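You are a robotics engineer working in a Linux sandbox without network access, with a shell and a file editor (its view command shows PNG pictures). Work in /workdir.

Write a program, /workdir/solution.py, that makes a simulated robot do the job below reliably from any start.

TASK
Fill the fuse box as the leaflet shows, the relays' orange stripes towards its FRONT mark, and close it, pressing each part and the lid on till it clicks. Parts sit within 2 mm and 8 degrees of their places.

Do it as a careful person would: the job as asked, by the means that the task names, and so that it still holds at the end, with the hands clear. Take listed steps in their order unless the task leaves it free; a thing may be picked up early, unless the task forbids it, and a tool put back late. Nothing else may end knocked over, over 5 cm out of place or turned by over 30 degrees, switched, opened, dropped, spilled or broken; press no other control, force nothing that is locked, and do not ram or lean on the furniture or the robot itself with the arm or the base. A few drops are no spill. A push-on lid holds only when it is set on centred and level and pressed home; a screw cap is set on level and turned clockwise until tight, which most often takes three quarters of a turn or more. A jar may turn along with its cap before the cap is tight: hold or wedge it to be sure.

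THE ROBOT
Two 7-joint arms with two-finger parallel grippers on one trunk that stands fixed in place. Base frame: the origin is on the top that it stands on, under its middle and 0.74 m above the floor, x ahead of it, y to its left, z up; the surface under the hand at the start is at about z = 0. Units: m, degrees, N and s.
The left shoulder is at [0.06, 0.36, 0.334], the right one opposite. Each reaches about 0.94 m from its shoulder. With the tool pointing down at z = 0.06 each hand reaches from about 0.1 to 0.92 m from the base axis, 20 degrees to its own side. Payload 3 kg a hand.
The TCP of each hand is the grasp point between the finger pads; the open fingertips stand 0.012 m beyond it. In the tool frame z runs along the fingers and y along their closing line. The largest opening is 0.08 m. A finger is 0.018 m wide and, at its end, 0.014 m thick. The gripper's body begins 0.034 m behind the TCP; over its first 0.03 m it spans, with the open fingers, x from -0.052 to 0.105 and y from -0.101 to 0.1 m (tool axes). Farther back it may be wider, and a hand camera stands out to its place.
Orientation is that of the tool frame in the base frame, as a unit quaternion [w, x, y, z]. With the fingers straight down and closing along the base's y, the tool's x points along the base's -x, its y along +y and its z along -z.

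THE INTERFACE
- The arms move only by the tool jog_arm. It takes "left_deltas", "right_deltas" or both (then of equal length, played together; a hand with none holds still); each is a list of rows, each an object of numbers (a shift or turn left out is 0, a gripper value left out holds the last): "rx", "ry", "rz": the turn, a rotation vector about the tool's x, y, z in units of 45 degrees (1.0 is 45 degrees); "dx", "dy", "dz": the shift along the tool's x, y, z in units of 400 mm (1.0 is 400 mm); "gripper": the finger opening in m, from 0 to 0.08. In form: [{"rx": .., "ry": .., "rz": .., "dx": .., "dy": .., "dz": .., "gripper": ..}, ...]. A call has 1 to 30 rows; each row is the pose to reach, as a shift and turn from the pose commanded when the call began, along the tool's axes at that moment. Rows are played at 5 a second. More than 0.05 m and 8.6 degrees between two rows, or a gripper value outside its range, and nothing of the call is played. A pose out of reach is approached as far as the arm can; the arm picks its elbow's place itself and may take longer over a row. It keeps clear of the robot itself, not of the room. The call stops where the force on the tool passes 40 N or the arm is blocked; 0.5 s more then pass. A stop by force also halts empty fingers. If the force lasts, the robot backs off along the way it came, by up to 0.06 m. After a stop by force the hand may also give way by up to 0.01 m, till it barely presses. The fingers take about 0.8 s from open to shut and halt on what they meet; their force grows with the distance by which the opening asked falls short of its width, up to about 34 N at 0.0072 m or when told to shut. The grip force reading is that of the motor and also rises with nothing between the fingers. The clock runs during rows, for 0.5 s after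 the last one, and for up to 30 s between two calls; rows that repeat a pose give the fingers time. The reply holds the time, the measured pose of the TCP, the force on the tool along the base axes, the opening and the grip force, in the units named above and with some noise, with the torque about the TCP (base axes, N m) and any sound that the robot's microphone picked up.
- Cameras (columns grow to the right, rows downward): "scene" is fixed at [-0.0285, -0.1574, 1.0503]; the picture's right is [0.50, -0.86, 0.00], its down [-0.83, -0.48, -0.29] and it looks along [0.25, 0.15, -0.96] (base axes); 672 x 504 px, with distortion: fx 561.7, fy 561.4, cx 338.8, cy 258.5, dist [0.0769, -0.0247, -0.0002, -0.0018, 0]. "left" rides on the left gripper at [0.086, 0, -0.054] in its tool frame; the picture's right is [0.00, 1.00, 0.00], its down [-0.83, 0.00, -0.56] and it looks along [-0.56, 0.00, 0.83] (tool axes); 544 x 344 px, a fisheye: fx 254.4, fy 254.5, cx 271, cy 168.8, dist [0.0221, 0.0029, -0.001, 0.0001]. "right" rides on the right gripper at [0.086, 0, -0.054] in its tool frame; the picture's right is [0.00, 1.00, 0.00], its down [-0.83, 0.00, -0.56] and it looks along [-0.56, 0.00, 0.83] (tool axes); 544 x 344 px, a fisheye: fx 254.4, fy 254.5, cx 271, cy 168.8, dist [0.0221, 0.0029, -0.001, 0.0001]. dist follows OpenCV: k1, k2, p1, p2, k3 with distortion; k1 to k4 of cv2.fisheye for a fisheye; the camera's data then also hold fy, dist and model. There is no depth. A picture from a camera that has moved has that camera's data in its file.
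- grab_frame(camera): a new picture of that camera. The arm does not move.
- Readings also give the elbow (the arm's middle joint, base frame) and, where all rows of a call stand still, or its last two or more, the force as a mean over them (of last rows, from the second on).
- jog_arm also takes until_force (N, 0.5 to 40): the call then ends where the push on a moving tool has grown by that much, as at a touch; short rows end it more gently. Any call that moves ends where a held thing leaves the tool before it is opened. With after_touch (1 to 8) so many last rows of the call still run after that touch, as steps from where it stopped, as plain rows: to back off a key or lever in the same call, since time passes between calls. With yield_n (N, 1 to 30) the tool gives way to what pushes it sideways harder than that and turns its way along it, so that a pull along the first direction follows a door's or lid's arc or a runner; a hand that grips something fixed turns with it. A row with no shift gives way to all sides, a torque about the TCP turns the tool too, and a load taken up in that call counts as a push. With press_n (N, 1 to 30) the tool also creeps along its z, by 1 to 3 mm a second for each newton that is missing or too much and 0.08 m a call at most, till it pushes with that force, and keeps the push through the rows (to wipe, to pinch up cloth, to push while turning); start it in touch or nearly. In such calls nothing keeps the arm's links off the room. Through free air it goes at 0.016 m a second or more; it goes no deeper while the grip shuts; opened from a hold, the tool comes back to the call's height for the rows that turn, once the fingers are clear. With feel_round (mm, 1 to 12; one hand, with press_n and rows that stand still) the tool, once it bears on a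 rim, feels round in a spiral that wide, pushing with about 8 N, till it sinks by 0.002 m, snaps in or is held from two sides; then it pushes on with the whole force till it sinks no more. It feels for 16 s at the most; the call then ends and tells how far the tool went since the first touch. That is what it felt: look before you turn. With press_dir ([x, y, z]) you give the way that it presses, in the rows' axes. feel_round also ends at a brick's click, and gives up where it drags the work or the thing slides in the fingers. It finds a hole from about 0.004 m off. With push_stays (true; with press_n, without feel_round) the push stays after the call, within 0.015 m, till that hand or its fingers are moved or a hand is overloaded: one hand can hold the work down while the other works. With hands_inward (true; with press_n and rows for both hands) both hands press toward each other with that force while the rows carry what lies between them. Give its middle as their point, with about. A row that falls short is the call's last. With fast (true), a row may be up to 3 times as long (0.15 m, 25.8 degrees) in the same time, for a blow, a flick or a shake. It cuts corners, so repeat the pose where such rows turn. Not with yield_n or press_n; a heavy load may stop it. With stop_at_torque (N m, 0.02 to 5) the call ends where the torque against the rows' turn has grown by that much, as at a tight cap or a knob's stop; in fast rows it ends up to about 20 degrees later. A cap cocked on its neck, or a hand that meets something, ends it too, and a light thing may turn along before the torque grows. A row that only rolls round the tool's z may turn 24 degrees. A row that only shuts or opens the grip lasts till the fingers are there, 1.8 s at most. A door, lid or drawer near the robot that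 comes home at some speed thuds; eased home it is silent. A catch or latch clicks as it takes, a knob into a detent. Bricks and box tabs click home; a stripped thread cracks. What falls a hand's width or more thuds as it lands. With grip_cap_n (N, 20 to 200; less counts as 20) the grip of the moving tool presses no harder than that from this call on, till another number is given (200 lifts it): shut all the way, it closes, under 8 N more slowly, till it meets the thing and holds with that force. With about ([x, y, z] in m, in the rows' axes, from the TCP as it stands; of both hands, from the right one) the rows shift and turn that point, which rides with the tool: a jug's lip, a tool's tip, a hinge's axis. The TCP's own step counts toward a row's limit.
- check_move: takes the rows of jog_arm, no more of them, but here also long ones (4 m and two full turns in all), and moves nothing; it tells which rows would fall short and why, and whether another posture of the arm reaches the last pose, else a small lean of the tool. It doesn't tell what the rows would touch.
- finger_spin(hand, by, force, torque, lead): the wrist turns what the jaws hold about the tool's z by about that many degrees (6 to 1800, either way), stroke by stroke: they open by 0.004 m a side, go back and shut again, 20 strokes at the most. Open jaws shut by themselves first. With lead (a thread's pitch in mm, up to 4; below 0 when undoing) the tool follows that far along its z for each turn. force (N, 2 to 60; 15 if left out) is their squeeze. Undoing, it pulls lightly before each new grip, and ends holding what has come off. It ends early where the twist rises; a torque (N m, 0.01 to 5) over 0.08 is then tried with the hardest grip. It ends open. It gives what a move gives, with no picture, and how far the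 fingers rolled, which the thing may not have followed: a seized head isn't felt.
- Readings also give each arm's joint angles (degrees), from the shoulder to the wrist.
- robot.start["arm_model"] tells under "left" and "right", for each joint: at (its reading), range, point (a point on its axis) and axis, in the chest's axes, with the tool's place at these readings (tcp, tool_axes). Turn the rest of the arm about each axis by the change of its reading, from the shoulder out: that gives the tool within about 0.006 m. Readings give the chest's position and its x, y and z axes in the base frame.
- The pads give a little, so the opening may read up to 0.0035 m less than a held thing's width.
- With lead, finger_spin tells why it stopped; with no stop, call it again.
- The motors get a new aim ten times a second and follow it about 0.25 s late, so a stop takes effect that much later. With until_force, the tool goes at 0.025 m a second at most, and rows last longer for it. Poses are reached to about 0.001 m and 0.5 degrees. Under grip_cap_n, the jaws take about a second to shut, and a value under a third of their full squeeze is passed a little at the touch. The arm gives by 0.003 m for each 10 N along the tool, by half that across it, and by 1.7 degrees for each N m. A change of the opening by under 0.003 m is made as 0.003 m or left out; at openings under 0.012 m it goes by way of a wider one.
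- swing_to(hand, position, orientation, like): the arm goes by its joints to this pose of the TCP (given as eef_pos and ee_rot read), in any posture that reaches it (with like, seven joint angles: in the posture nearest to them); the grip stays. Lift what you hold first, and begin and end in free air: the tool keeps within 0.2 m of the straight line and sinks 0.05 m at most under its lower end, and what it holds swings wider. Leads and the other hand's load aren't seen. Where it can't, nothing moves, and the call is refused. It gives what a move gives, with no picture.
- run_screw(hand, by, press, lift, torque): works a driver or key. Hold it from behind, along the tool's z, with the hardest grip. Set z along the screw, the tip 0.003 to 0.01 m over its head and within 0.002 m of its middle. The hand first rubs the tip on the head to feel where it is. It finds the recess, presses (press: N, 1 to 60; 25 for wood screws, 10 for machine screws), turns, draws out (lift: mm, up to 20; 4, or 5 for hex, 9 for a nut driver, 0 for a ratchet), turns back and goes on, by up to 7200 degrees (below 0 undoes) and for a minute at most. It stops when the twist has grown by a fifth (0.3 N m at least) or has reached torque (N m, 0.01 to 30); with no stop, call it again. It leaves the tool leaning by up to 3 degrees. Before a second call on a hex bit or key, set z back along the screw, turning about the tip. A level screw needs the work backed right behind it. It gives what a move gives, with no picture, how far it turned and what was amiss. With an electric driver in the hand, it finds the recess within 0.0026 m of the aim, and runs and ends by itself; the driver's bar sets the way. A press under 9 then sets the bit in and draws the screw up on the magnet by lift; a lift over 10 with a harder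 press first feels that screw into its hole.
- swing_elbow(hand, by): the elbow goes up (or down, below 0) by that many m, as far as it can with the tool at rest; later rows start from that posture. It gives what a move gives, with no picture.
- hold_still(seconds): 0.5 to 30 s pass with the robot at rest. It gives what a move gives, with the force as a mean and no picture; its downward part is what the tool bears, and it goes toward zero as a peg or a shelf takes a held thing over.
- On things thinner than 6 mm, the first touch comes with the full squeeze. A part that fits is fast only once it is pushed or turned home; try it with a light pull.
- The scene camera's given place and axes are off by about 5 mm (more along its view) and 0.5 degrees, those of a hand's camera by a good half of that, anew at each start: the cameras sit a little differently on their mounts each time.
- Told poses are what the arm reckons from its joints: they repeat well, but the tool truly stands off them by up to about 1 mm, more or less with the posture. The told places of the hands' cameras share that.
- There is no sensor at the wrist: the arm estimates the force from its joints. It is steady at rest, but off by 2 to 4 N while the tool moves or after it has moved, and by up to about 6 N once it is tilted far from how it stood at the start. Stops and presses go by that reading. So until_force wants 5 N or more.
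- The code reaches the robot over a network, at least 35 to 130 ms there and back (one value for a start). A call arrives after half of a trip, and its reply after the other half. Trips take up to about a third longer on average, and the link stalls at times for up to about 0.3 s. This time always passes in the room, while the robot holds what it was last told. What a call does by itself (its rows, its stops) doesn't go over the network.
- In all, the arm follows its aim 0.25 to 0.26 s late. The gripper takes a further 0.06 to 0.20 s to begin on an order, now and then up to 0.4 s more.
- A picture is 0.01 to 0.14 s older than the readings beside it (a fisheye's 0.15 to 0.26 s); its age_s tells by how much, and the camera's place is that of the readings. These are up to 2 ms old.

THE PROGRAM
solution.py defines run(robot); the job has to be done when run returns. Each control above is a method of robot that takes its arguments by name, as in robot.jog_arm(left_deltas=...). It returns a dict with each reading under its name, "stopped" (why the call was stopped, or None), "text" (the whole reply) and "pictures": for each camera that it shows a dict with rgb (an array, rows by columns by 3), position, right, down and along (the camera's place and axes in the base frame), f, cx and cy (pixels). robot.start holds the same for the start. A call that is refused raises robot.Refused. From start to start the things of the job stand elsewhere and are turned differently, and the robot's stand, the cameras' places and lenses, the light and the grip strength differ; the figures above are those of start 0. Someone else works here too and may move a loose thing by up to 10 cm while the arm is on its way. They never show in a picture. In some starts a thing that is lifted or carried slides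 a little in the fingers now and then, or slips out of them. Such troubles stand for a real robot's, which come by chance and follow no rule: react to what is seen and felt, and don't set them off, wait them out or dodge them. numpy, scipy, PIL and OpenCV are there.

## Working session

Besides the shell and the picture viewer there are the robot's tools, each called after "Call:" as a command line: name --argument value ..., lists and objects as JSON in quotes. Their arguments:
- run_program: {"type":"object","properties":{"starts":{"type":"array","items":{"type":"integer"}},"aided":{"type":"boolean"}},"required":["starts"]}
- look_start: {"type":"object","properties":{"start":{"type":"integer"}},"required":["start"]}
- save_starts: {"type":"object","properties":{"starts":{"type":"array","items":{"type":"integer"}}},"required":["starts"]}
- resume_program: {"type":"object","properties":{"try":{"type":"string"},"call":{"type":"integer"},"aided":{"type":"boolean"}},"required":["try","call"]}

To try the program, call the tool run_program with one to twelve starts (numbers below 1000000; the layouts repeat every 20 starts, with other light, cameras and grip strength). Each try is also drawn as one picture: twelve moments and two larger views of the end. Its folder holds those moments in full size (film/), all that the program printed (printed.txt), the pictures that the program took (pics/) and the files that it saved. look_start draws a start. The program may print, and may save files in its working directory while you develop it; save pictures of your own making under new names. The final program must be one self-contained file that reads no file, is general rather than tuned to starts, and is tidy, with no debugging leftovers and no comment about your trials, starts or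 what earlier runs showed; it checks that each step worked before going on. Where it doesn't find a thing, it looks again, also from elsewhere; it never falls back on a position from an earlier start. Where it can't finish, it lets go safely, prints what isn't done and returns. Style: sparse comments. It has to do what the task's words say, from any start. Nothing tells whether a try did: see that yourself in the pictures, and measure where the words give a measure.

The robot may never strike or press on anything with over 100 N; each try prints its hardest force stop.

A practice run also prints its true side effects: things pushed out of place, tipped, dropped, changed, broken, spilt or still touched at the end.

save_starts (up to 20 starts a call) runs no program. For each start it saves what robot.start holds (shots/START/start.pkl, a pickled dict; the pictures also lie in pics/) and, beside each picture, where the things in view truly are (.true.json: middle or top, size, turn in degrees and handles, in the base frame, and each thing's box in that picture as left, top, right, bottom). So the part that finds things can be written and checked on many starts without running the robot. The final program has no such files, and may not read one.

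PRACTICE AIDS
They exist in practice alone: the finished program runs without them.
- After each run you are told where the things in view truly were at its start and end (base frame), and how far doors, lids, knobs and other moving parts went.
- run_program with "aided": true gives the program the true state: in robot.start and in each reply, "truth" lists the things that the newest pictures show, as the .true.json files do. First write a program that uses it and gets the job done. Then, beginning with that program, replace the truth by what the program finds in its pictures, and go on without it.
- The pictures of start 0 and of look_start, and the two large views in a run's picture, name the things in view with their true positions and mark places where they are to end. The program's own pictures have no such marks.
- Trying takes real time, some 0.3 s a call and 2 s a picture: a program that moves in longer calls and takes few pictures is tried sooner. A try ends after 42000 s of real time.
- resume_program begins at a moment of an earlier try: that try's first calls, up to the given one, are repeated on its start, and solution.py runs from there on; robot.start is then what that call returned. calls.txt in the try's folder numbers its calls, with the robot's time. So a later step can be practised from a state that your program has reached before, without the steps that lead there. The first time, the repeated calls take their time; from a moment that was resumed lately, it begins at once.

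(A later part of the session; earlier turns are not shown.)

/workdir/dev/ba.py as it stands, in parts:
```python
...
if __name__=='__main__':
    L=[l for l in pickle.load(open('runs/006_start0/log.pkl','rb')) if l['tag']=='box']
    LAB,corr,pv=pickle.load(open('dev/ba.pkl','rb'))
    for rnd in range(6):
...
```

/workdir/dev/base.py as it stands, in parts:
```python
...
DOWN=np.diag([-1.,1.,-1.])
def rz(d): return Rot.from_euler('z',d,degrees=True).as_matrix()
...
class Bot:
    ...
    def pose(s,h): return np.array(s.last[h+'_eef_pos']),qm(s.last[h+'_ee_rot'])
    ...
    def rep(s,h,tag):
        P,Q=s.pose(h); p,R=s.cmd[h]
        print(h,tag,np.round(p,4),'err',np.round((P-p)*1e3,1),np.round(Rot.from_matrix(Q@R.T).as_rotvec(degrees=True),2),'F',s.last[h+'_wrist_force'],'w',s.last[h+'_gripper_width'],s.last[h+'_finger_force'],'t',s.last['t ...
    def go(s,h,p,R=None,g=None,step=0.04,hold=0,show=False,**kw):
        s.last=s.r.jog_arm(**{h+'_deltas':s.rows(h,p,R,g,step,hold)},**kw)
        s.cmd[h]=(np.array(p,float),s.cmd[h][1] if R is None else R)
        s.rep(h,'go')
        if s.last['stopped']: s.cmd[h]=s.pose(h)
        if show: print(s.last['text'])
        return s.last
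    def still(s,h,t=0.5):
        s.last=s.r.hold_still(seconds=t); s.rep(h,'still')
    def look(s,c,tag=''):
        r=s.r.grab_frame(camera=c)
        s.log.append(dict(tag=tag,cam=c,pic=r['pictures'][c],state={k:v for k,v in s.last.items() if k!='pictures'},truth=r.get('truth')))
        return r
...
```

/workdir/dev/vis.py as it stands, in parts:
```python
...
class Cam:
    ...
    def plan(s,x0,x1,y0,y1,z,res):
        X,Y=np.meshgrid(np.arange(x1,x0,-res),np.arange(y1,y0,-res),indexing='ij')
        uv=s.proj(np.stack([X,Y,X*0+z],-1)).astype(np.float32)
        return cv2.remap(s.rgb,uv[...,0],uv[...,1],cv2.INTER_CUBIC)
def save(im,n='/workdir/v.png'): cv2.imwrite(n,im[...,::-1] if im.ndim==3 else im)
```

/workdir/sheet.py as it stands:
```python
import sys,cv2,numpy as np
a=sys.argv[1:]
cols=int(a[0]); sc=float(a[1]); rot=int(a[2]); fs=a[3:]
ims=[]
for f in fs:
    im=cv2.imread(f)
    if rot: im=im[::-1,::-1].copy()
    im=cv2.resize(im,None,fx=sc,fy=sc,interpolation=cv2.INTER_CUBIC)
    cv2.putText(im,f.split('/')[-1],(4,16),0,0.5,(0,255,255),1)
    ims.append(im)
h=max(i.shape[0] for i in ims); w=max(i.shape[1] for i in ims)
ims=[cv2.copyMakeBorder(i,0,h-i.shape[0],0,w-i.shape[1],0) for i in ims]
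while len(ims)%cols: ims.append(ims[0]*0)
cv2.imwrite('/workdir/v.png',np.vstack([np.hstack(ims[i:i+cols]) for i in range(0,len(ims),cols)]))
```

Call:
run_program --starts '[8]'

```text
start 8: the program ran to its end; ended at 28 s after 41 calls; force stops 0; side effects: none; picture: runs/007_start8/film.png
truly, at the start (base frame, m): black cube relay middle [0.297, 0.225, 0.031], turned -90.0 degrees; grey cube relay middle [0.367, 0.225, 0.031], turned -90.0 degrees; black cube relay middle [0.227, 0.225, 0.031], turned -90.0 degrees; blue micro relay middle [0.367, 0.158, 0.031], turned -90.0 degrees; white micro relay middle [0.227, 0.158, 0.031], turned -90.0 degrees; blue micro relay middle [0.297, 0.158, 0.031], turned -90.0 degrees; green cartridge fuse middle [0.432, -0.192, 0.023], turned -90.0 degrees; pink cartridge fuse middle [0.382, -0.17, 0.023], turned -90.0 degrees; yellow cartridge fuse middle [0.432, -0.238, 0.023], turned -90.0 degrees; blue cartridge fuse middle [0.382, -0.26, 0.023], turned -90.0 degrees; red cartridge fuse middle [0.382, -0.215, 0.023], turned -90.0 degrees; red blade fuse middle [0.302, -0.198, 0.023], turned -90.0 degrees; orange blade fuse middle [0.302, -0.27, 0.023], turned -90.0 degrees; green blade fuse middle [0.302, -0.162, 0.023], turned -90.0 degrees; blue blade fuse middle [0.311, -0.237, 0.024], turned 54.0 degrees; clear fuse box lid middle [0.41, -0.01, 0.032], turned -90.0 degrees
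truly, at the end (base frame, m): black cube relay middle [0.297, 0.225, 0.031], turned -90.0 degrees; grey cube relay middle [0.367, 0.225, 0.031], turned -90.0 degrees; black cube relay middle [0.227, 0.225, 0.031], turned -90.0 degrees; blue micro relay middle [0.367, 0.158, 0.031], turned -90.0 degrees; white micro relay middle [0.227, 0.158, 0.031], turned -90.0 degrees; blue micro relay middle [0.297, 0.158, 0.031], turned -90.0 degrees; green cartridge fuse middle [0.432, -0.192, 0.023], turned -90.0 degrees; pink cartridge fuse middle [0.382, -0.17, 0.023], turned -90.0 degrees; yellow cartridge fuse middle [0.432, -0.238, 0.023], turned -90.0 degrees; blue cartridge fuse middle [0.382, -0.26, 0.023], turned -90.0 degrees; red cartridge fuse middle [0.382, -0.215, 0.023], turned -90.0 degrees; red blade fuse middle [0.302, -0.198, 0.023], turned -90.0 degrees; blue blade fuse middle [0.239, -0.253, 0.015], turned -8.0 degrees; orange blade fuse middle [0.302, -0.27, 0.023], turned -90.0 degrees; yellow blade fuse middle [0.227, -0.162, 0.023], turned -90.0 degrees; red blade fuse middle [0.227, -0.27, 0.023], turned -90.0 degrees
inger_force: 0.0
right_joint angles: [41.2, -14.0, 0.6, 146.7, 69.8, 34.4, -104.3]
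right_elbow: [0.0618, -0.357, 0.661]
chest position: [-0.0, -0.0001, 0.334]
chest axes: [[1.0, 0.0, 0.0], [0.0, 1.0, 0.0], [0.0, 0.0, 1.0]]
right go [0.4 0.  0.3] err [ 0.2  0.  -0.3] [ 0.18 -0.11  0.04] F [-2.9, -0.3, 0.4] w 0.0198 0.1 t 10.3 None  J [  41  -14    1  147   70   34 -104]
ik [ 33. -31.  -4. 150.  51.  49. -92.] 3.6634906772964214e-16
left swing [0.4    0.0849 0.3849] err [0.3 0.1 0.1] [ 0.03 -0.02 -0.26] F [0.5, 1.2, -3.0] w 0.08 0.1 t 13.8 None  J [ 33 -31  -5 150  51  49 -92]
CHECK left [0.4        0.04242641 0.34242641] {'stopped': None, 'text': 'every row is in reach', 'every row is in reach': ''}
CHECK left [0.4       0.0212132 0.3212132] {'stopped': None, 'text': 'every row is in reach', 'every row is in reach': ''}
CHECK left [0.4       0.0106066 0.3106066] {'stopped': None, 'text': 'every row is in reach', 'every row is in reach': ''}
left go [0.4    0.0424 0.3424] err [-0.1  0.2 -0.3] [ 0.03  0.04 -0.11] F [-1.6, 1.5, -0.9] w 0.0299 0.0 t 15.8 None  J [ 38 -23  -3 150  59  41 -97]
left go [0.4    0.0247 0.3247] err [ 0.3  0.6 -0.3] [-0.    0.01 -0.18] F [0.8, 0.8, -1.2] w 0.0299 0.1 t 17.9 None  J [  40  -20   -2  149   63   38 -100]
left go [0.4    0.0163 0.3163] err [-0.5  0.4 -0.2] [ 0.03  0.04 -0.11] F [-0.5, 0.8, 0.2] w 0.0299 0.0 t 19.6 None  J [  41  -18   -1  148   65   37 -101]
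left go [0.4    0.0707 0.3707] err [ 0.   0.4 -0.5] [-0.15  0.07 -0.03] F [1.5, -0.7, -2.2] w 0.0299 0.1 t 20.7 None  J [ 35 -29  -4 150  54  46 -94]
CHECK left [0.4        0.07071068 0.37071068] {'stopped': None, 'text': 'every row is in reach', 'every row is in reach': ''}
CHECK left [0.4        0.07071068 0.37071068] {'stopped': None, 'text': 'every row is in reach', 'every row is in reach': ''}
left go [0.4    0.0707 0.3707] err [ 0.   0.1 -0. ] [-0.18 -0.   -0.  ] F [-1.5, 0.8, -1.1] w 0.0299 0.1 t 24.2 None  J [  48  -30  -16  151   47   41 -179]
CHECK left [0.4        0.04242641 0.34242641] {'stopped': None, 'text': 'every row is in reach', 'every row is in reach': ''}
CHECK left [0.4       0.0212132 0.3212132] {'stopped': None, 'text': 'every row is in reach', 'every row is in reach': ''}
CHECK left [0.4       0.0106066 0.3106066] {'stopped': None, 'text': 'every row is in reach', 'every row is in reach': ''}
left go [0.4    0.0283 0.3283] err [0.2 0.5 0.2] [-0.18  0.11 -0.04] F [-0.9, 3.5, 0.2] w 0.0299 0.0 t 28.0 None  J [  55  -21  -16  150   57   34 -186]
```

```bash
cd /workdir; cut -c1-900 runs/007_start8/printed.txt | head -14; ls runs/007_start8/pics/*.png | xargs -n1 basename | tr '\n' ' '; cd runs/007_start8/pics; python3 /workdir/sheet.py 3 1.2 0 $(ls *.png | grep -v ^000 | head -15)
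```

```text
CHECK right [0.177, -0.37, 0.04] {'stopped': None, 'text': "right hand would fall short: row 8, 9, 10, 11 (row 8: the arm would meet the robot's body; short by 0.049 m and 0.0 degrees; no clear posture reaches the last pose from here)", 'right hand would fall short': "row 8, 9, 10, 11 (row 8: the arm would meet the robot's body; short by 0.049 m and 0.0 degrees; no clear posture reaches the last pose from here)"}
CHECK right [0.227, -0.27, 0.04] {'stopped': None, 'text': 'right hand would fall short: row 9, 10, 11 (row 9: joint 4 at its end (1 is at the shoulder); short by 0.011 m and 0.0 degrees; no clear posture reaches the last pose from here; it does with the tool turned by [-15.0, 0.0, 0.0] degrees about the base axes)', 'right hand would fall short': 'row 9, 10, 11 (row 9: joint 4 at its end (1 is at the shoulder); short by 0.011 m and 0.0 degrees; no clear posture reaches the last pose from here; it does with the tool turned by [-15.0, 0.0, 0.0] degrees about the base axes)'}
CHECK right [0.23, -0.418, 0.013] {'stopped': None, 'text': 'right hand would fall short: row 9, 10, 11 (row 9: joint 4 at its end (1 is at the shoulder); short by 0.009 m and 0.0 degrees; no clear posture reaches the last pose from here; it does with the tool turned by [11.0, 11.0, 0.0] degrees about the base axes)', 'right hand would fall short': 'row 9, 10, 11 (row 9: joint 4 at its end (1 is at the shoulder); short by 0.009 m and 0.0 degrees; no clear posture reaches the last pose from here; it does with the tool turned by [11.0, 11.0, 0.0] degrees about the base axes)'}
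right go [ 0.5  -0.42  0.35] err [-0.3  0.1  0.5] [ 0.11 -0.23  0.  ] F [-0.1, 0.4, 0.7] w 0.08 0.0 t 1.6 None  J [ -3 -19  -4 136  -2  63  -6]
left go [0.35 0.1  0.3 ] err [-0.4  0.2 -0.6] [ 0.   -0.23  0.11] F [-0.5, 3.0, -0.6] w 0.08 0.1 t 3.4 None  J [ 30 -26  11 150   6  56  37]
CHECK left [0.177, -0.3, 0.04] {'stopped': None, 'text': "left hand would fall short: row 10, 11 (row 10: the arm would meet the robot's body; short by 0.02 m and 0.0 degrees; no clear posture reaches the last pose from here)", 'left hand would fall short': "row 10, 11 (row 10: the arm would meet the robot's body; short by 0.02 m and 0.0 degrees; no clear posture reaches the last pose from here)"}
CHECK left [0.177, -0.37, 0.04] {'stopped': None, 'text': "left hand would fall short: row 9, 10, 11, 12 (row 9: the arm would meet the robot's body; short by 0.013 m and 2.0 degrees; no clear posture reaches the last pose from here)", 'left hand would fall short': "row 9, 10, 11, 12 (row 9: the arm would meet the robot's body; short by 0.013 m and 2.0 degrees; no clear posture reaches the last pose from here)"}
CHECK left [0.177, -0.37, 0.04] {'stopped': None, 'text': 'left hand would fall short: row 19, 20, 21, 22, 23 (row 19: the arm would meet the other arm; short by 0.008 m and 2.0 degrees; no clear posture reaches the last pose from here)', 'left hand would fall short': 'row 19, 20, 21, 22, 23 (row 19: the arm would meet the other arm; short by 0.008 m and 2.0 degrees; no clear posture reaches the last pose from here)'}
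left go [0.4  0.25 0.35] err [-0.4  0.  -0.2] [-0.11  0.    0.  ] F [-0.9, -0.5, 0.6] w 0.08 0.0 t 5.3 None  J [ 21 -35  -2 150  -2  66  19]
ik [  41.  -14.    0.  147.   69.   34. -104.] 2.1409611324176283e-16
right swing [0.4 0.  0.3] err [ 0.2  0.  -0.2] [ 0.15 -0.14  0.12] F [-2.8, -0.2, 0.2] w 0.08 0.0 t 8.6 None  J [  41  -14    1  147   70   34 -104]
time_s: 8.6
left_eef_pos: [0.3996, 0.2496, 0.3497]
left_ee_rot: [0.0, 0.0, 1.0, 0.0]
000_left.png 000_right.png 000_scene.png 015_left.png 016_right.png 017_scene.png 022_left.png 023_right.png 025_left.png 026_right.png 027_scene.png 029_left.png 030_right.png 036_left.png 037_right.png 042_left.png 043_right.png 044_scene.png 
```

View /workdir/v.png

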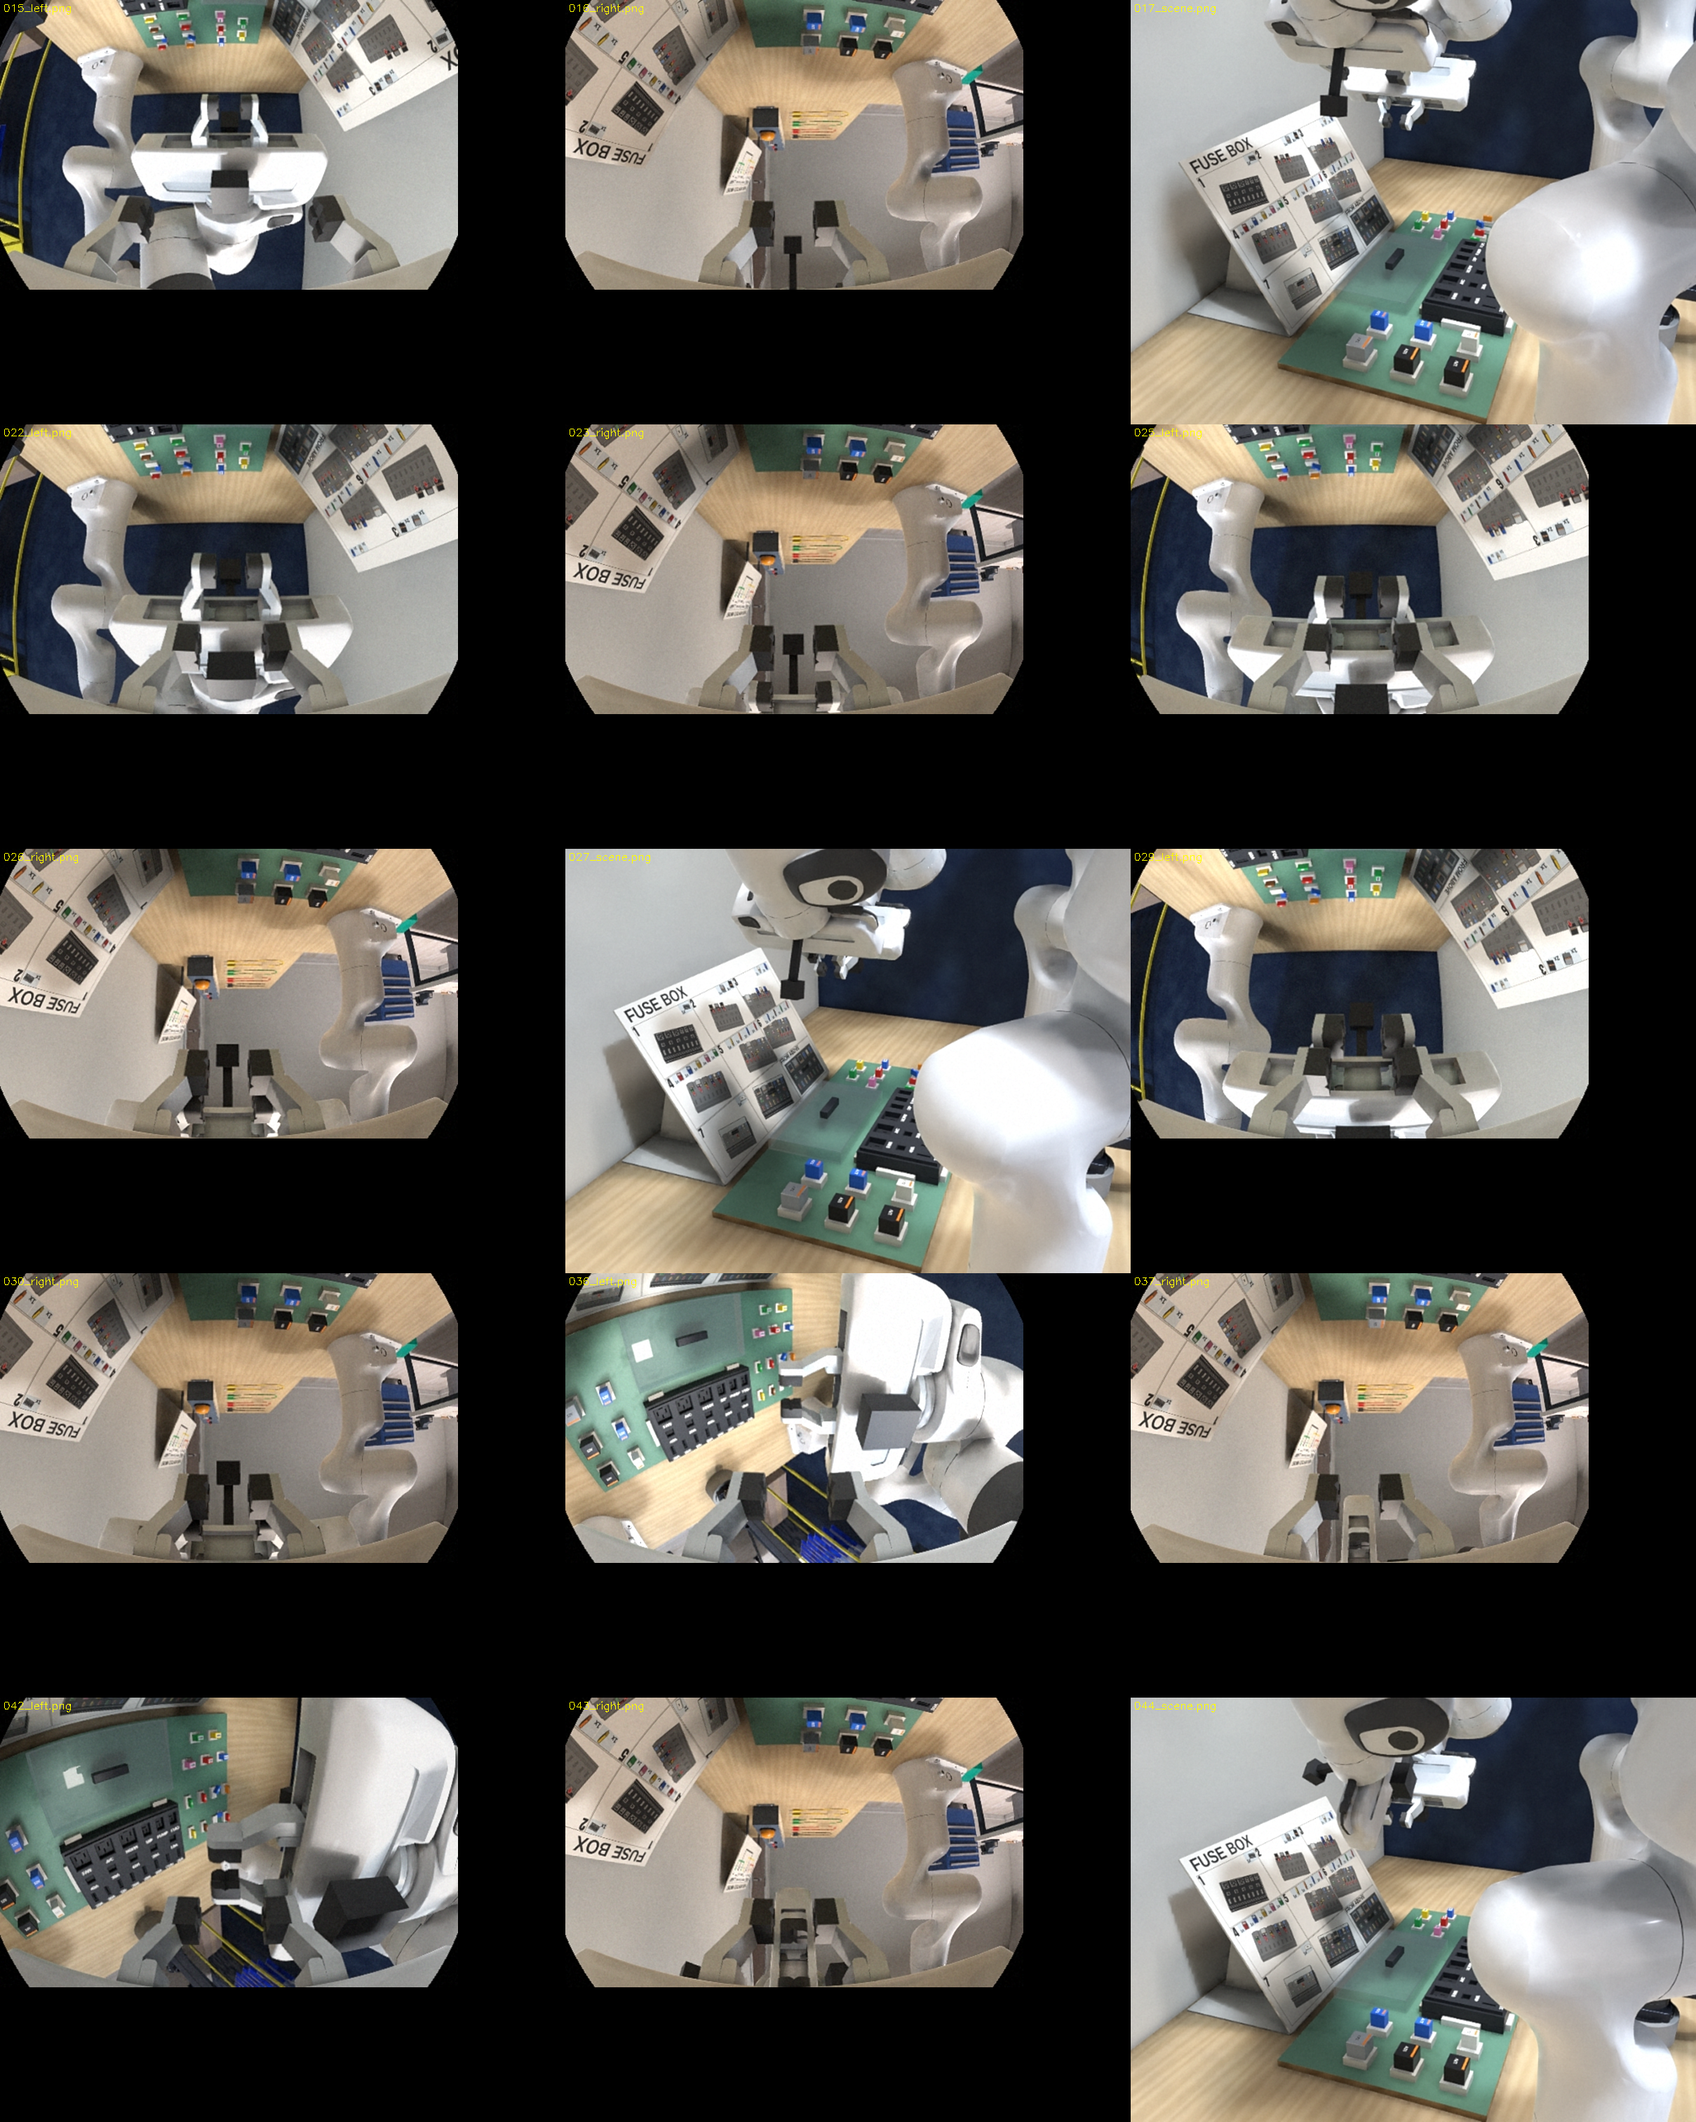

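```bash
cd /workdir; python3 - <<'E'
import cv2,numpy as np
def c(f,x0,y0,x1,y1,s):
    im=cv2.imread(f)[y0:y1,x0:x1].astype(np.float32)/255
    return cv2.resize((im**0.55*255).astype(np.uint8),None,fx=s,fy=s,interpolation=cv2.INTER_CUBIC)
d='runs/007_start8/pics/'
a=c(d+'029_left.png',190,170,350,310,5); b=c(d+'042_left.png',190,130,350,270,5)
e=c('shots/8/pics/000_left.png',100,220,260,344,5); f=c('shots/8/pics/000_left.png',300,220,460,344,5)
cv2.imwrite('v.png',np.vstack([np.hstack([a,b]),np.hstack([e,f])]))
E
```

```text
(no output)
```

View /workdir/v.png

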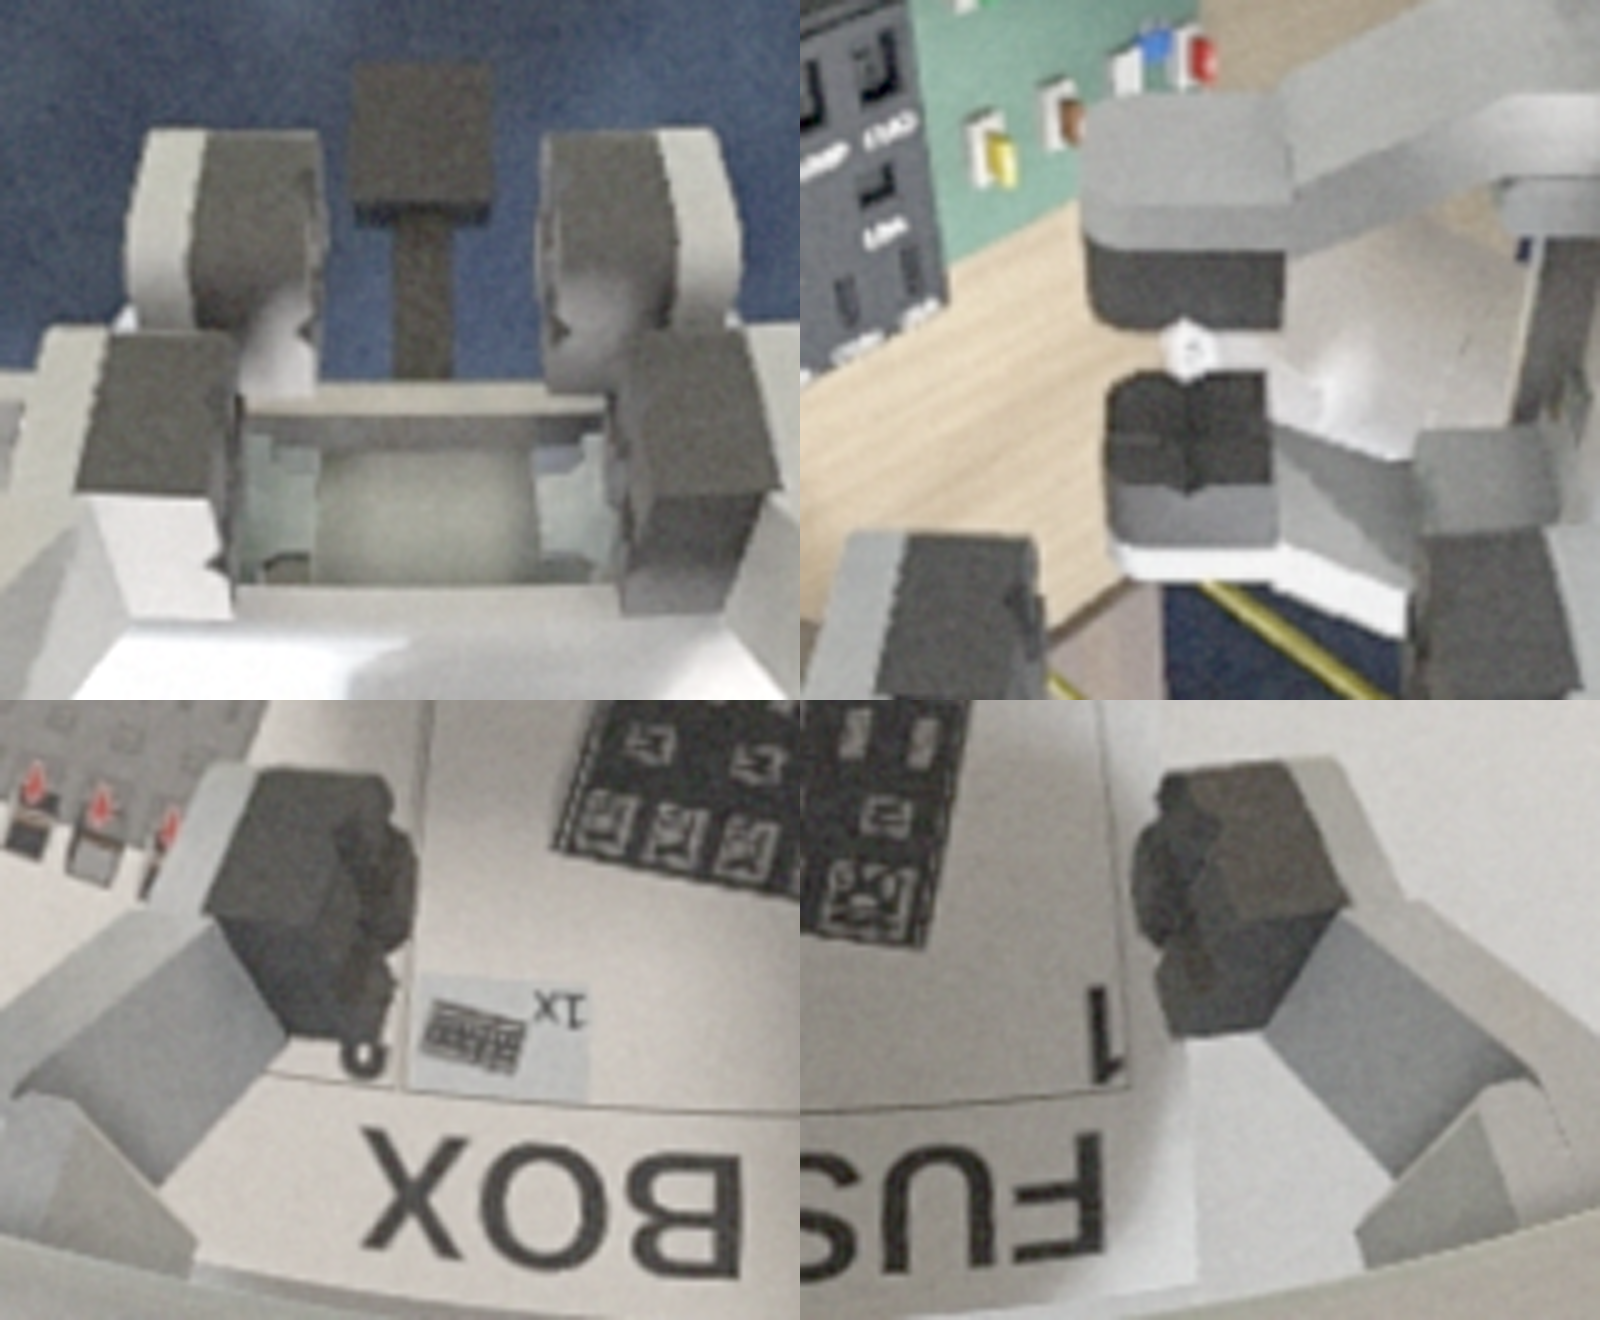

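```bash
cd /workdir; cat > t.py <<'E'
import sys; sys.path.insert(0,'dev')
from vis import *
L=[l for l in pickle.load(open('runs/006_start0/log.pkl','rb')) if l['tag']=='box']
LAB,corr,pv=pickle.load(open('dev/ba.pkl','rb'))
res=0.000125; x0,x1,y0,y1=0.18,0.33,-0.13,0.11
acc=[]
for k in (0,1,3,4,5,6,8,10,12,13,14):
    c=Cam(L[k]['pic'],pv[k])
    im=c.plan(x0,x1,y0,y1,LAB[0,2],res).astype(np.float32).mean(-1)
    bg=cv2.resize(cv2.medianBlur(cv2.resize(im,None,fx=1/16,fy=1/16,interpolation=cv2.INTER_AREA).astype(np.uint8),21),im.shape[::-1],interpolation=cv2.INTER_LINEAR).astype(np.float32)
    a=im/np.maximum(bg,5); a[im==0]=np.nan; acc.append(a)
a=np.nanmedian(acc,0)
im=np.clip(np.nan_to_num(a)*130,0,255).astype(np.uint8); im=cv2.cvtColor(im,cv2.COLOR_GRAY2RGB)
for x in np.arange(0.19,0.33,0.01):
    v=int(round((x1-x)/res)); cv2.line(im,(0,v),(30,v),(255,0,0),1); cv2.putText(im,'%d'%round(x*1e3),(30,v+5),0,0.5,(255,0,0))
for y in np.arange(-0.12,0.11,0.01):
    u=int(round((y1-y)/res)); cv2.line(im,(u,0),(u,30),(255,0,0),1); cv2.putText(im,'%d'%round(y*1e3),(u-12,45),0,0.5,(255,0,0))
save(im); np.save('dev/boxplan.npy',a)
E
python3 t.py 2>/dev/null
```

```text
(no output)
```

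View /workdir/v.png

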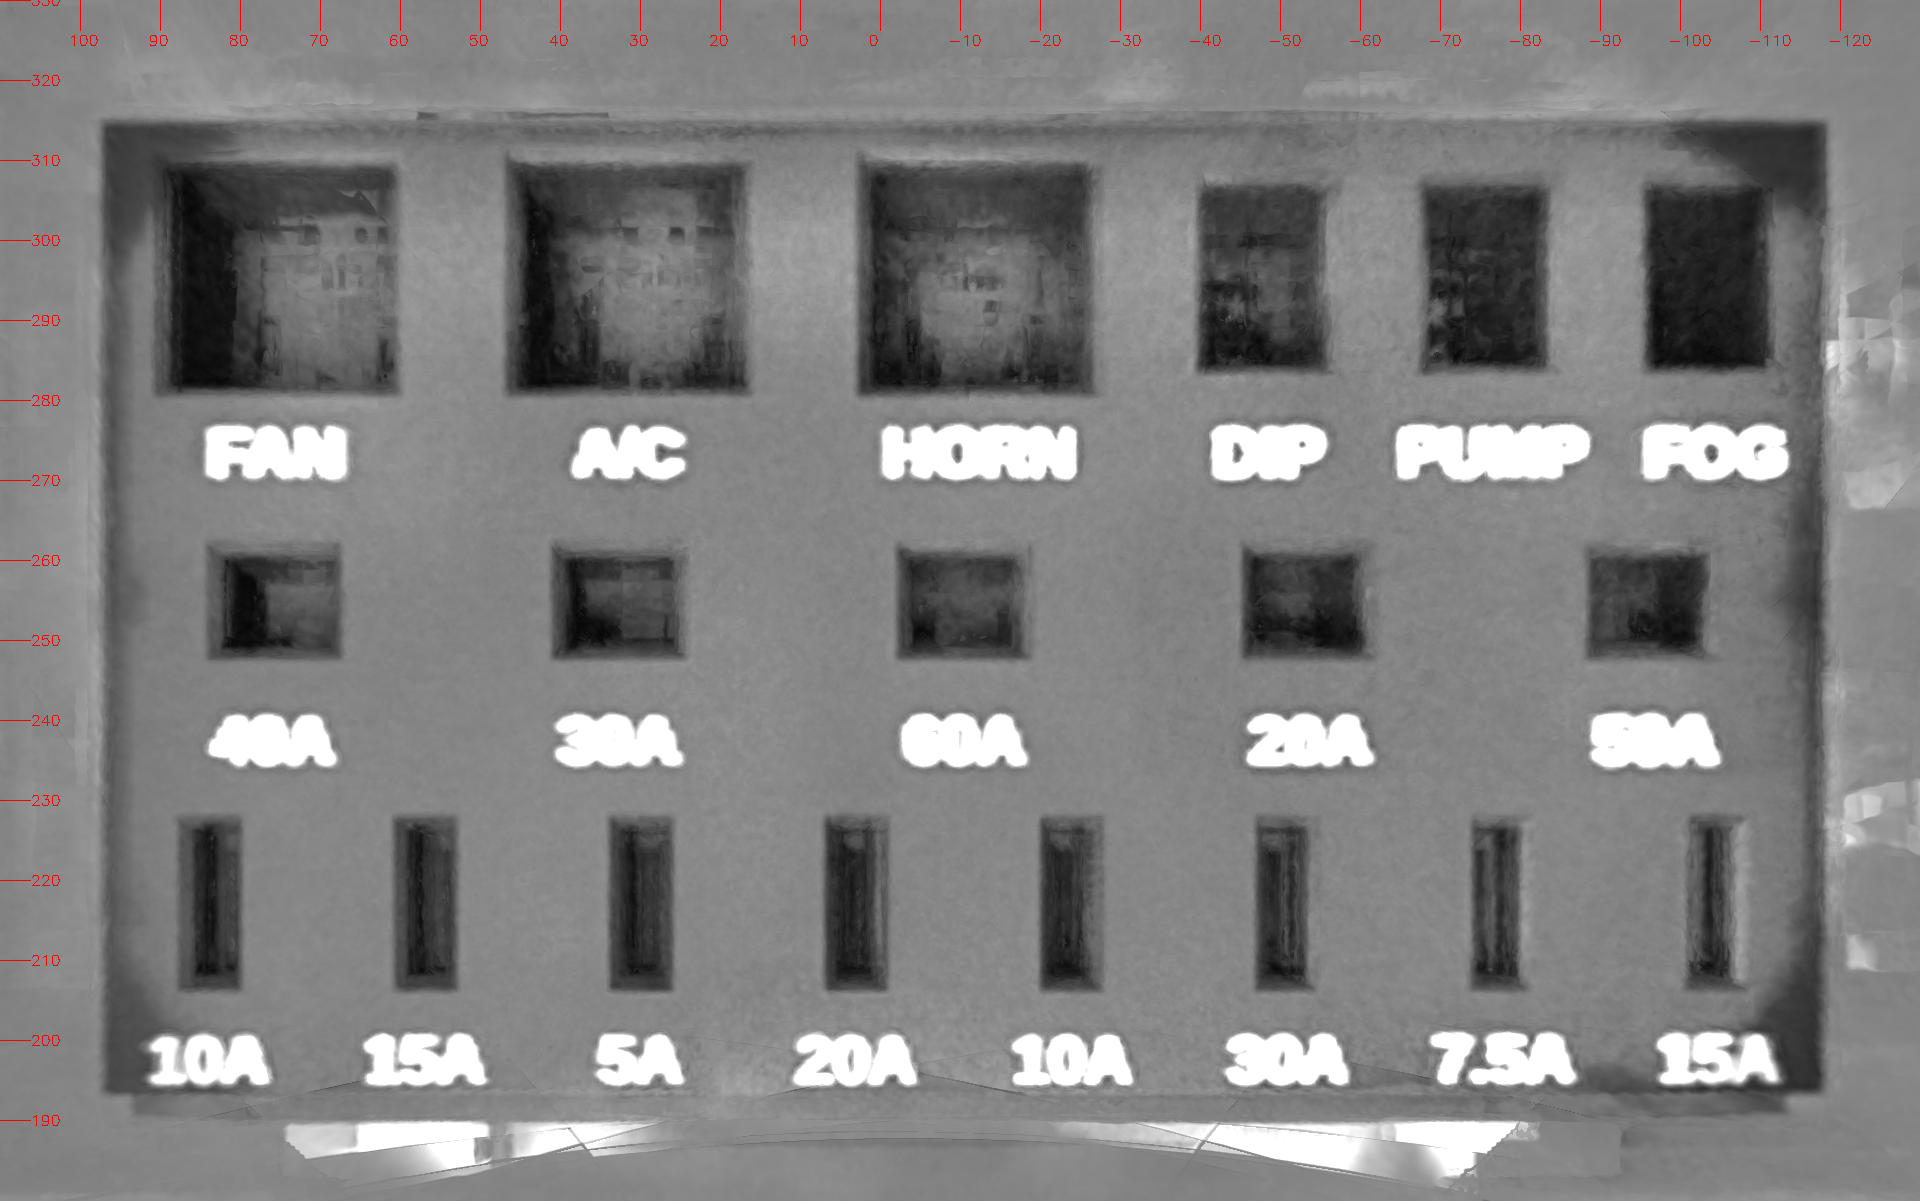

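```bash
cd /workdir; sed -i "s/s.last.get('sound',''),/[l for l in s.last['text'].split(chr(10)) if 'sound' in l or 'click' in l or 'heard' in l],/" dev/base.py
cat dev/base.py > solution.py; cat >> solution.py <<'E'
def run(robot):
    b=Bot(robot)
    off={'left':np.array([-0.0001,-0.00075,0]),'right':np.array([0.0007,-0.00015,0])}
    def fine(h,p,R):
        p=np.array(p); t=p.copy()
        for i in range(3):
            b.go(h,t,R,hold=1)
            e=p-b.pose(h)[0]
            if np.abs(e[:2]).max()<0.00025: break
            t=t+e
    def touch(h,x,y,z0,z1,R):
        b.go(h,[x,y,z0],R,g=0.0,hold=3)
        b.go(h,[x,y,z1],R,step=0.001,until_force=5,show=False)
        b.still(h)
        b.go(h,[x,y,z0+0.01],R)
    def job(h,src,zg,dst,R,w,zbot):
        src=np.r_[src,0]+off[h]; dst=np.r_[dst,0]+off[h]
        b.go(h,src+[0,0,0.11],R,g=w+0.012)
        fine(h,src+[0,0,zg+0.025],R); b.look(h,'pre')
        fine(h,src+[0,0,zg],R)
        b.go(h,b.cmd[h][0],R,g=0.0,hold=3); b.look(h,'grip')
        b.go(h,src+[0,0,zg+0.02],R,step=0.005)
        b.go(h,src+[0,0,0.11],R); b.look(h,'held')
        b.go(h,dst+[0,0,0.11],R)
        z0=0.055+(zg-zbot)+0.003
        fine(h,dst+[0,0,z0],R); b.look(h,'hover')
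        p=b.cmd[h][0].copy()
        b.go(h,p-[0,0,0.028],R,step=0.001,until_force=6)
        b.look(h,'touch')
        p=b.cmd[h][0].copy()
        for i in range(1,9):
            r=b.go(h,p-[0,0,0.0015*i],R,hold=1,show=False)
            if 'click' in r['text']: print(r['text']); 
            if r[h+'_wrist_force'][2]>27 or r['stopped']: break
        b.look(h,'pressed')
        b.go(h,b.pose(h)[0]+[0,0,0.002],R)
        b.go(h,b.cmd[h][0],R,g=w+0.008,hold=3)
        b.go(h,dst+[0,0,0.11],R); b.look(h,'after')
    b.go('right',[0.45,-0.38,0.33],DOWN)
    h='left'; R=rz(-90)@DOWN
    b.go(h,[0.35,0.19,0.15],R)
    touch(h,0.335,0.19,0.04,0.018,R)
    b.go(h,[0.33,0.19,0.12],R); b.go(h,[0.255,0.01,0.12],R)
    touch(h,0.255,0.0115,0.08,0.058,R)
    b.go(h,[0.255,0.01,0.12],R)
    job(h,[0.297,0.225],0.049,[0.255+0.0415,-0.01+0.0859],R,0.028,0.0135)
    job(h,[0.367,0.158],0.049,[0.255+0.0415,-0.01-0.0375],R,0.022,0.0135)
    b.go(h,[0.4,0.3,0.3],DOWN)
    h='right'; R=DOWN
    b.go(h,[0.38,-0.2,0.15],R)
    job(h,[0.382,-0.17],0.037,[0.255+0.0008,-0.01+0.0431],R,0.014,0.012)
    job(h,[0.302,-0.162],0.0365,[0.255-0.037,-0.01-0.0404],R,0.005,0.0135)
    b.save()
E
```

```text
(no output)
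```

Call:
run_program --starts '[0]' --aided true

```text
start 0: the program ran to its end; ended at 159 s after 140 calls; force stops 0; side effects: none; picture: runs/008_start0/film.png
truly, at the start (base frame, m): black cube relay middle [0.297, 0.225, 0.031], turned -90.0 degrees; grey cube relay middle [0.367, 0.225, 0.031], turned -90.0 degrees; black cube relay middle [0.227, 0.225, 0.031], turned -90.0 degrees; blue micro relay middle [0.367, 0.158, 0.031], turned -90.0 degrees; white micro relay middle [0.227, 0.158, 0.031], turned -90.0 degrees; blue micro relay middle [0.297, 0.158, 0.031], turned -90.0 degrees; green cartridge fuse middle [0.414, -0.212, 0.018], turned -162.0 degrees; pink cartridge fuse middle [0.382, -0.17, 0.023], turned -90.0 degrees; yellow cartridge fuse middle [0.432, -0.238, 0.023], turned -90.0 degrees; blue cartridge fuse middle [0.382, -0.26, 0.023], turned -90.0 degrees; red cartridge fuse middle [0.396, -0.234, 0.018], turned -63.0 degrees; red blade fuse middle [0.302, -0.198, 0.023], turned -90.0 degrees; blue blade fuse middle [0.227, -0.234, 0.023], turned -90.0 degrees; orange blade fuse middle [0.302, -0.27, 0.023], turned -90.0 degrees; yellow blade fuse middle [0.227, -0.162, 0.023], turned -90.0 degrees; red blade fuse middle [0.227, -0.27, 0.023], turned -90.0 degrees
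truly, at the end (base frame, m): black cube relay middle [0.297, 0.076, 0.045], turned -90.0 degrees; grey cube relay middle [0.367, 0.225, 0.031], turned -90.0 degrees; black cube relay middle [0.227, 0.225, 0.031], turned -90.0 degrees; blue micro relay middle [0.297, -0.048, 0.047], turned -90.0 degrees; white micro relay middle [0.227, 0.158, 0.031], turned -90.0 degrees; blue micro relay middle [0.297, 0.158, 0.031], turned -90.0 degrees; green cartridge fuse middle [0.414, -0.212, 0.018], turned -162.0 degrees; pink cartridge fuse middle [0.256, 0.033, 0.052], turned -90.0 degrees; yellow cartridge fuse middle [0.432, -0.238, 0.023], turned -90.0 degrees; blue cartridge fuse middle [0.382, -0.26, 0.023], turned -90.0 degrees; red cartridge fuse middle [0.396, -0.234, 0.018], turned -63.0 degrees; red blade fuse middle [0.302, -0.198, 0.023], turned -90.0 degrees; blue blade fuse middle [0.227, -0.234, 0.023], turned -90.0 degrees; orange blade fuse middle [0.302, -0.27, 0.023], turned -90.0 degrees; yellow blade fuse middle [0.227, -0.162, 0.023], turned -90.0 degrees; red blade fuse middle [0.227, -0.27, 0.023], turned -90.0 degrees
26]
right go [ 0.2187 -0.0506  0.11  ] err [-0.7 -0.6  0.8] [ 0.   -0.11  0.11] F [-0.6, -0.6, 1.6] w 0.0041 34.3 t 141.1 None [] J [ 15  -6  52 165  16  19  52]
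right go [ 0.2187 -0.0506  0.081 ] err [ 0.4 -0.6  0.1] [0.   0.   0.11] F [-2.1, 0.2, 0.1] w 0.0041 34.3 t 142.2 None [] J [  9   4  50 165 -16  13  74]
right go [ 0.2183 -0.05    0.0809] err [-0.1 -0.2  0.3] [ 0.   -0.11  0.11] F [-2.0, 0.9, 0.7] w 0.0041 33.9 t 143.2 None [] J [  9   5  50 165 -16  13  74]
right go [ 0.2188 -0.0503  0.0807] err [-0.2 -0.8  0.3] [0.   0.   0.11] F [-0.5, 0.6, 0.9] w 0.0041 33.9 t 144.2 None [] J [  9   4  50 165 -16  13  74]
right go [ 0.2188 -0.0503  0.0527] err [ 0.1 -0.4 15.6] [0.   0.   0.11] F [-3.0, -0.4, -0.6] w 0.0041 33.7 t 147.8 stopped in row 15 (right hand): the force on the tool changed by as much as was asked; the commanded pose now lies on the row's line, as far along as the tool got [] J [ 15   9  40 163 -29  12  83]
right go [ 0.2189 -0.0507  0.0668] err [0.  0.  1.4] [ 0.   -0.11  0.11] F [-4.4, -2.8, 7.2] w 0.0041 34.1 t 148.9 None [] J [ 15   9  40 163 -29  12  84]
right go [ 0.2189 -0.0507  0.0653] err [0.  0.1 2.8] [-0.11 -0.11  0.11] F [-4.5, -3.7, 11.2] w 0.0041 34.1 t 149.9 None [] J [ 16   9  40 163 -30  12  84]
right go [ 0.2189 -0.0507  0.0638] err [0.  0.3 4.2] [-0.11 -0.34  0.11] F [-5.2, -6.3, 21.0] w 0.0041 33.1 t 150.9 None [] J [ 16   9  39 163 -30  12  84]
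right go [ 0.2189 -0.0507  0.0623] err [-0.1  0.5  5.7] [-0.11 -0.34  0.11] F [-5.8, -8.0, 27.0] w 0.0041 33.9 t 151.9 None [] J [ 16   9  39 163 -30  12  85]
right go [ 0.2189 -0.0507  0.0608] err [0.  0.9 3.7] [ 0.   -0.23  0.23] F [-5.6, -6.4, 19.6] w 0.0041 34.1 t 152.9 None [] J [ 18  10  37 163 -33  11  86]
right go [ 0.2189 -0.0507  0.0593] err [0.  0.7 5.1] [ 0.23 -0.34  0.11] F [-4.3, -2.6, 21.3] w 0.0041 34.0 t 153.9 None [] J [ 18  10  37 163 -33  11  86]
right go [ 0.2189 -0.0507  0.0578] err [0.  0.9 6.6] [ 0.   -0.46  0.11] F [-6.6, -7.7, 27.8] w 0.0041 34.2 t 154.9 None [] J [ 18  10  37 163 -33  11  87]
right go [ 0.2189 -0.0498  0.0664] err [ 0.  -0.6 -1.2] [0.   0.   0.11] F [-0.4, -0.3, -6.6] w 0.0041 33.6 t 155.7 None [] J [ 16   9  38 163 -31  11  85]
right go [ 0.2189 -0.0498  0.0664] err [-0.1 -0.7 -1.9] [ 0.   -0.11  0.11] F [-1.8, 1.2, 0.0] w 0.0131 0.1 t 158.2 None [] J [ 17  10  38 163 -32  11  86]
right go [ 0.2187 -0.0506  0.11  ] err [-0.1 -0.4 -0.4] [0.11 0.   0.11] F [-0.2, 0.9, 0.8] w 0.0131 0.1 t 159.3 None [] J [ 10  -7  58 165  18  19  50]
```

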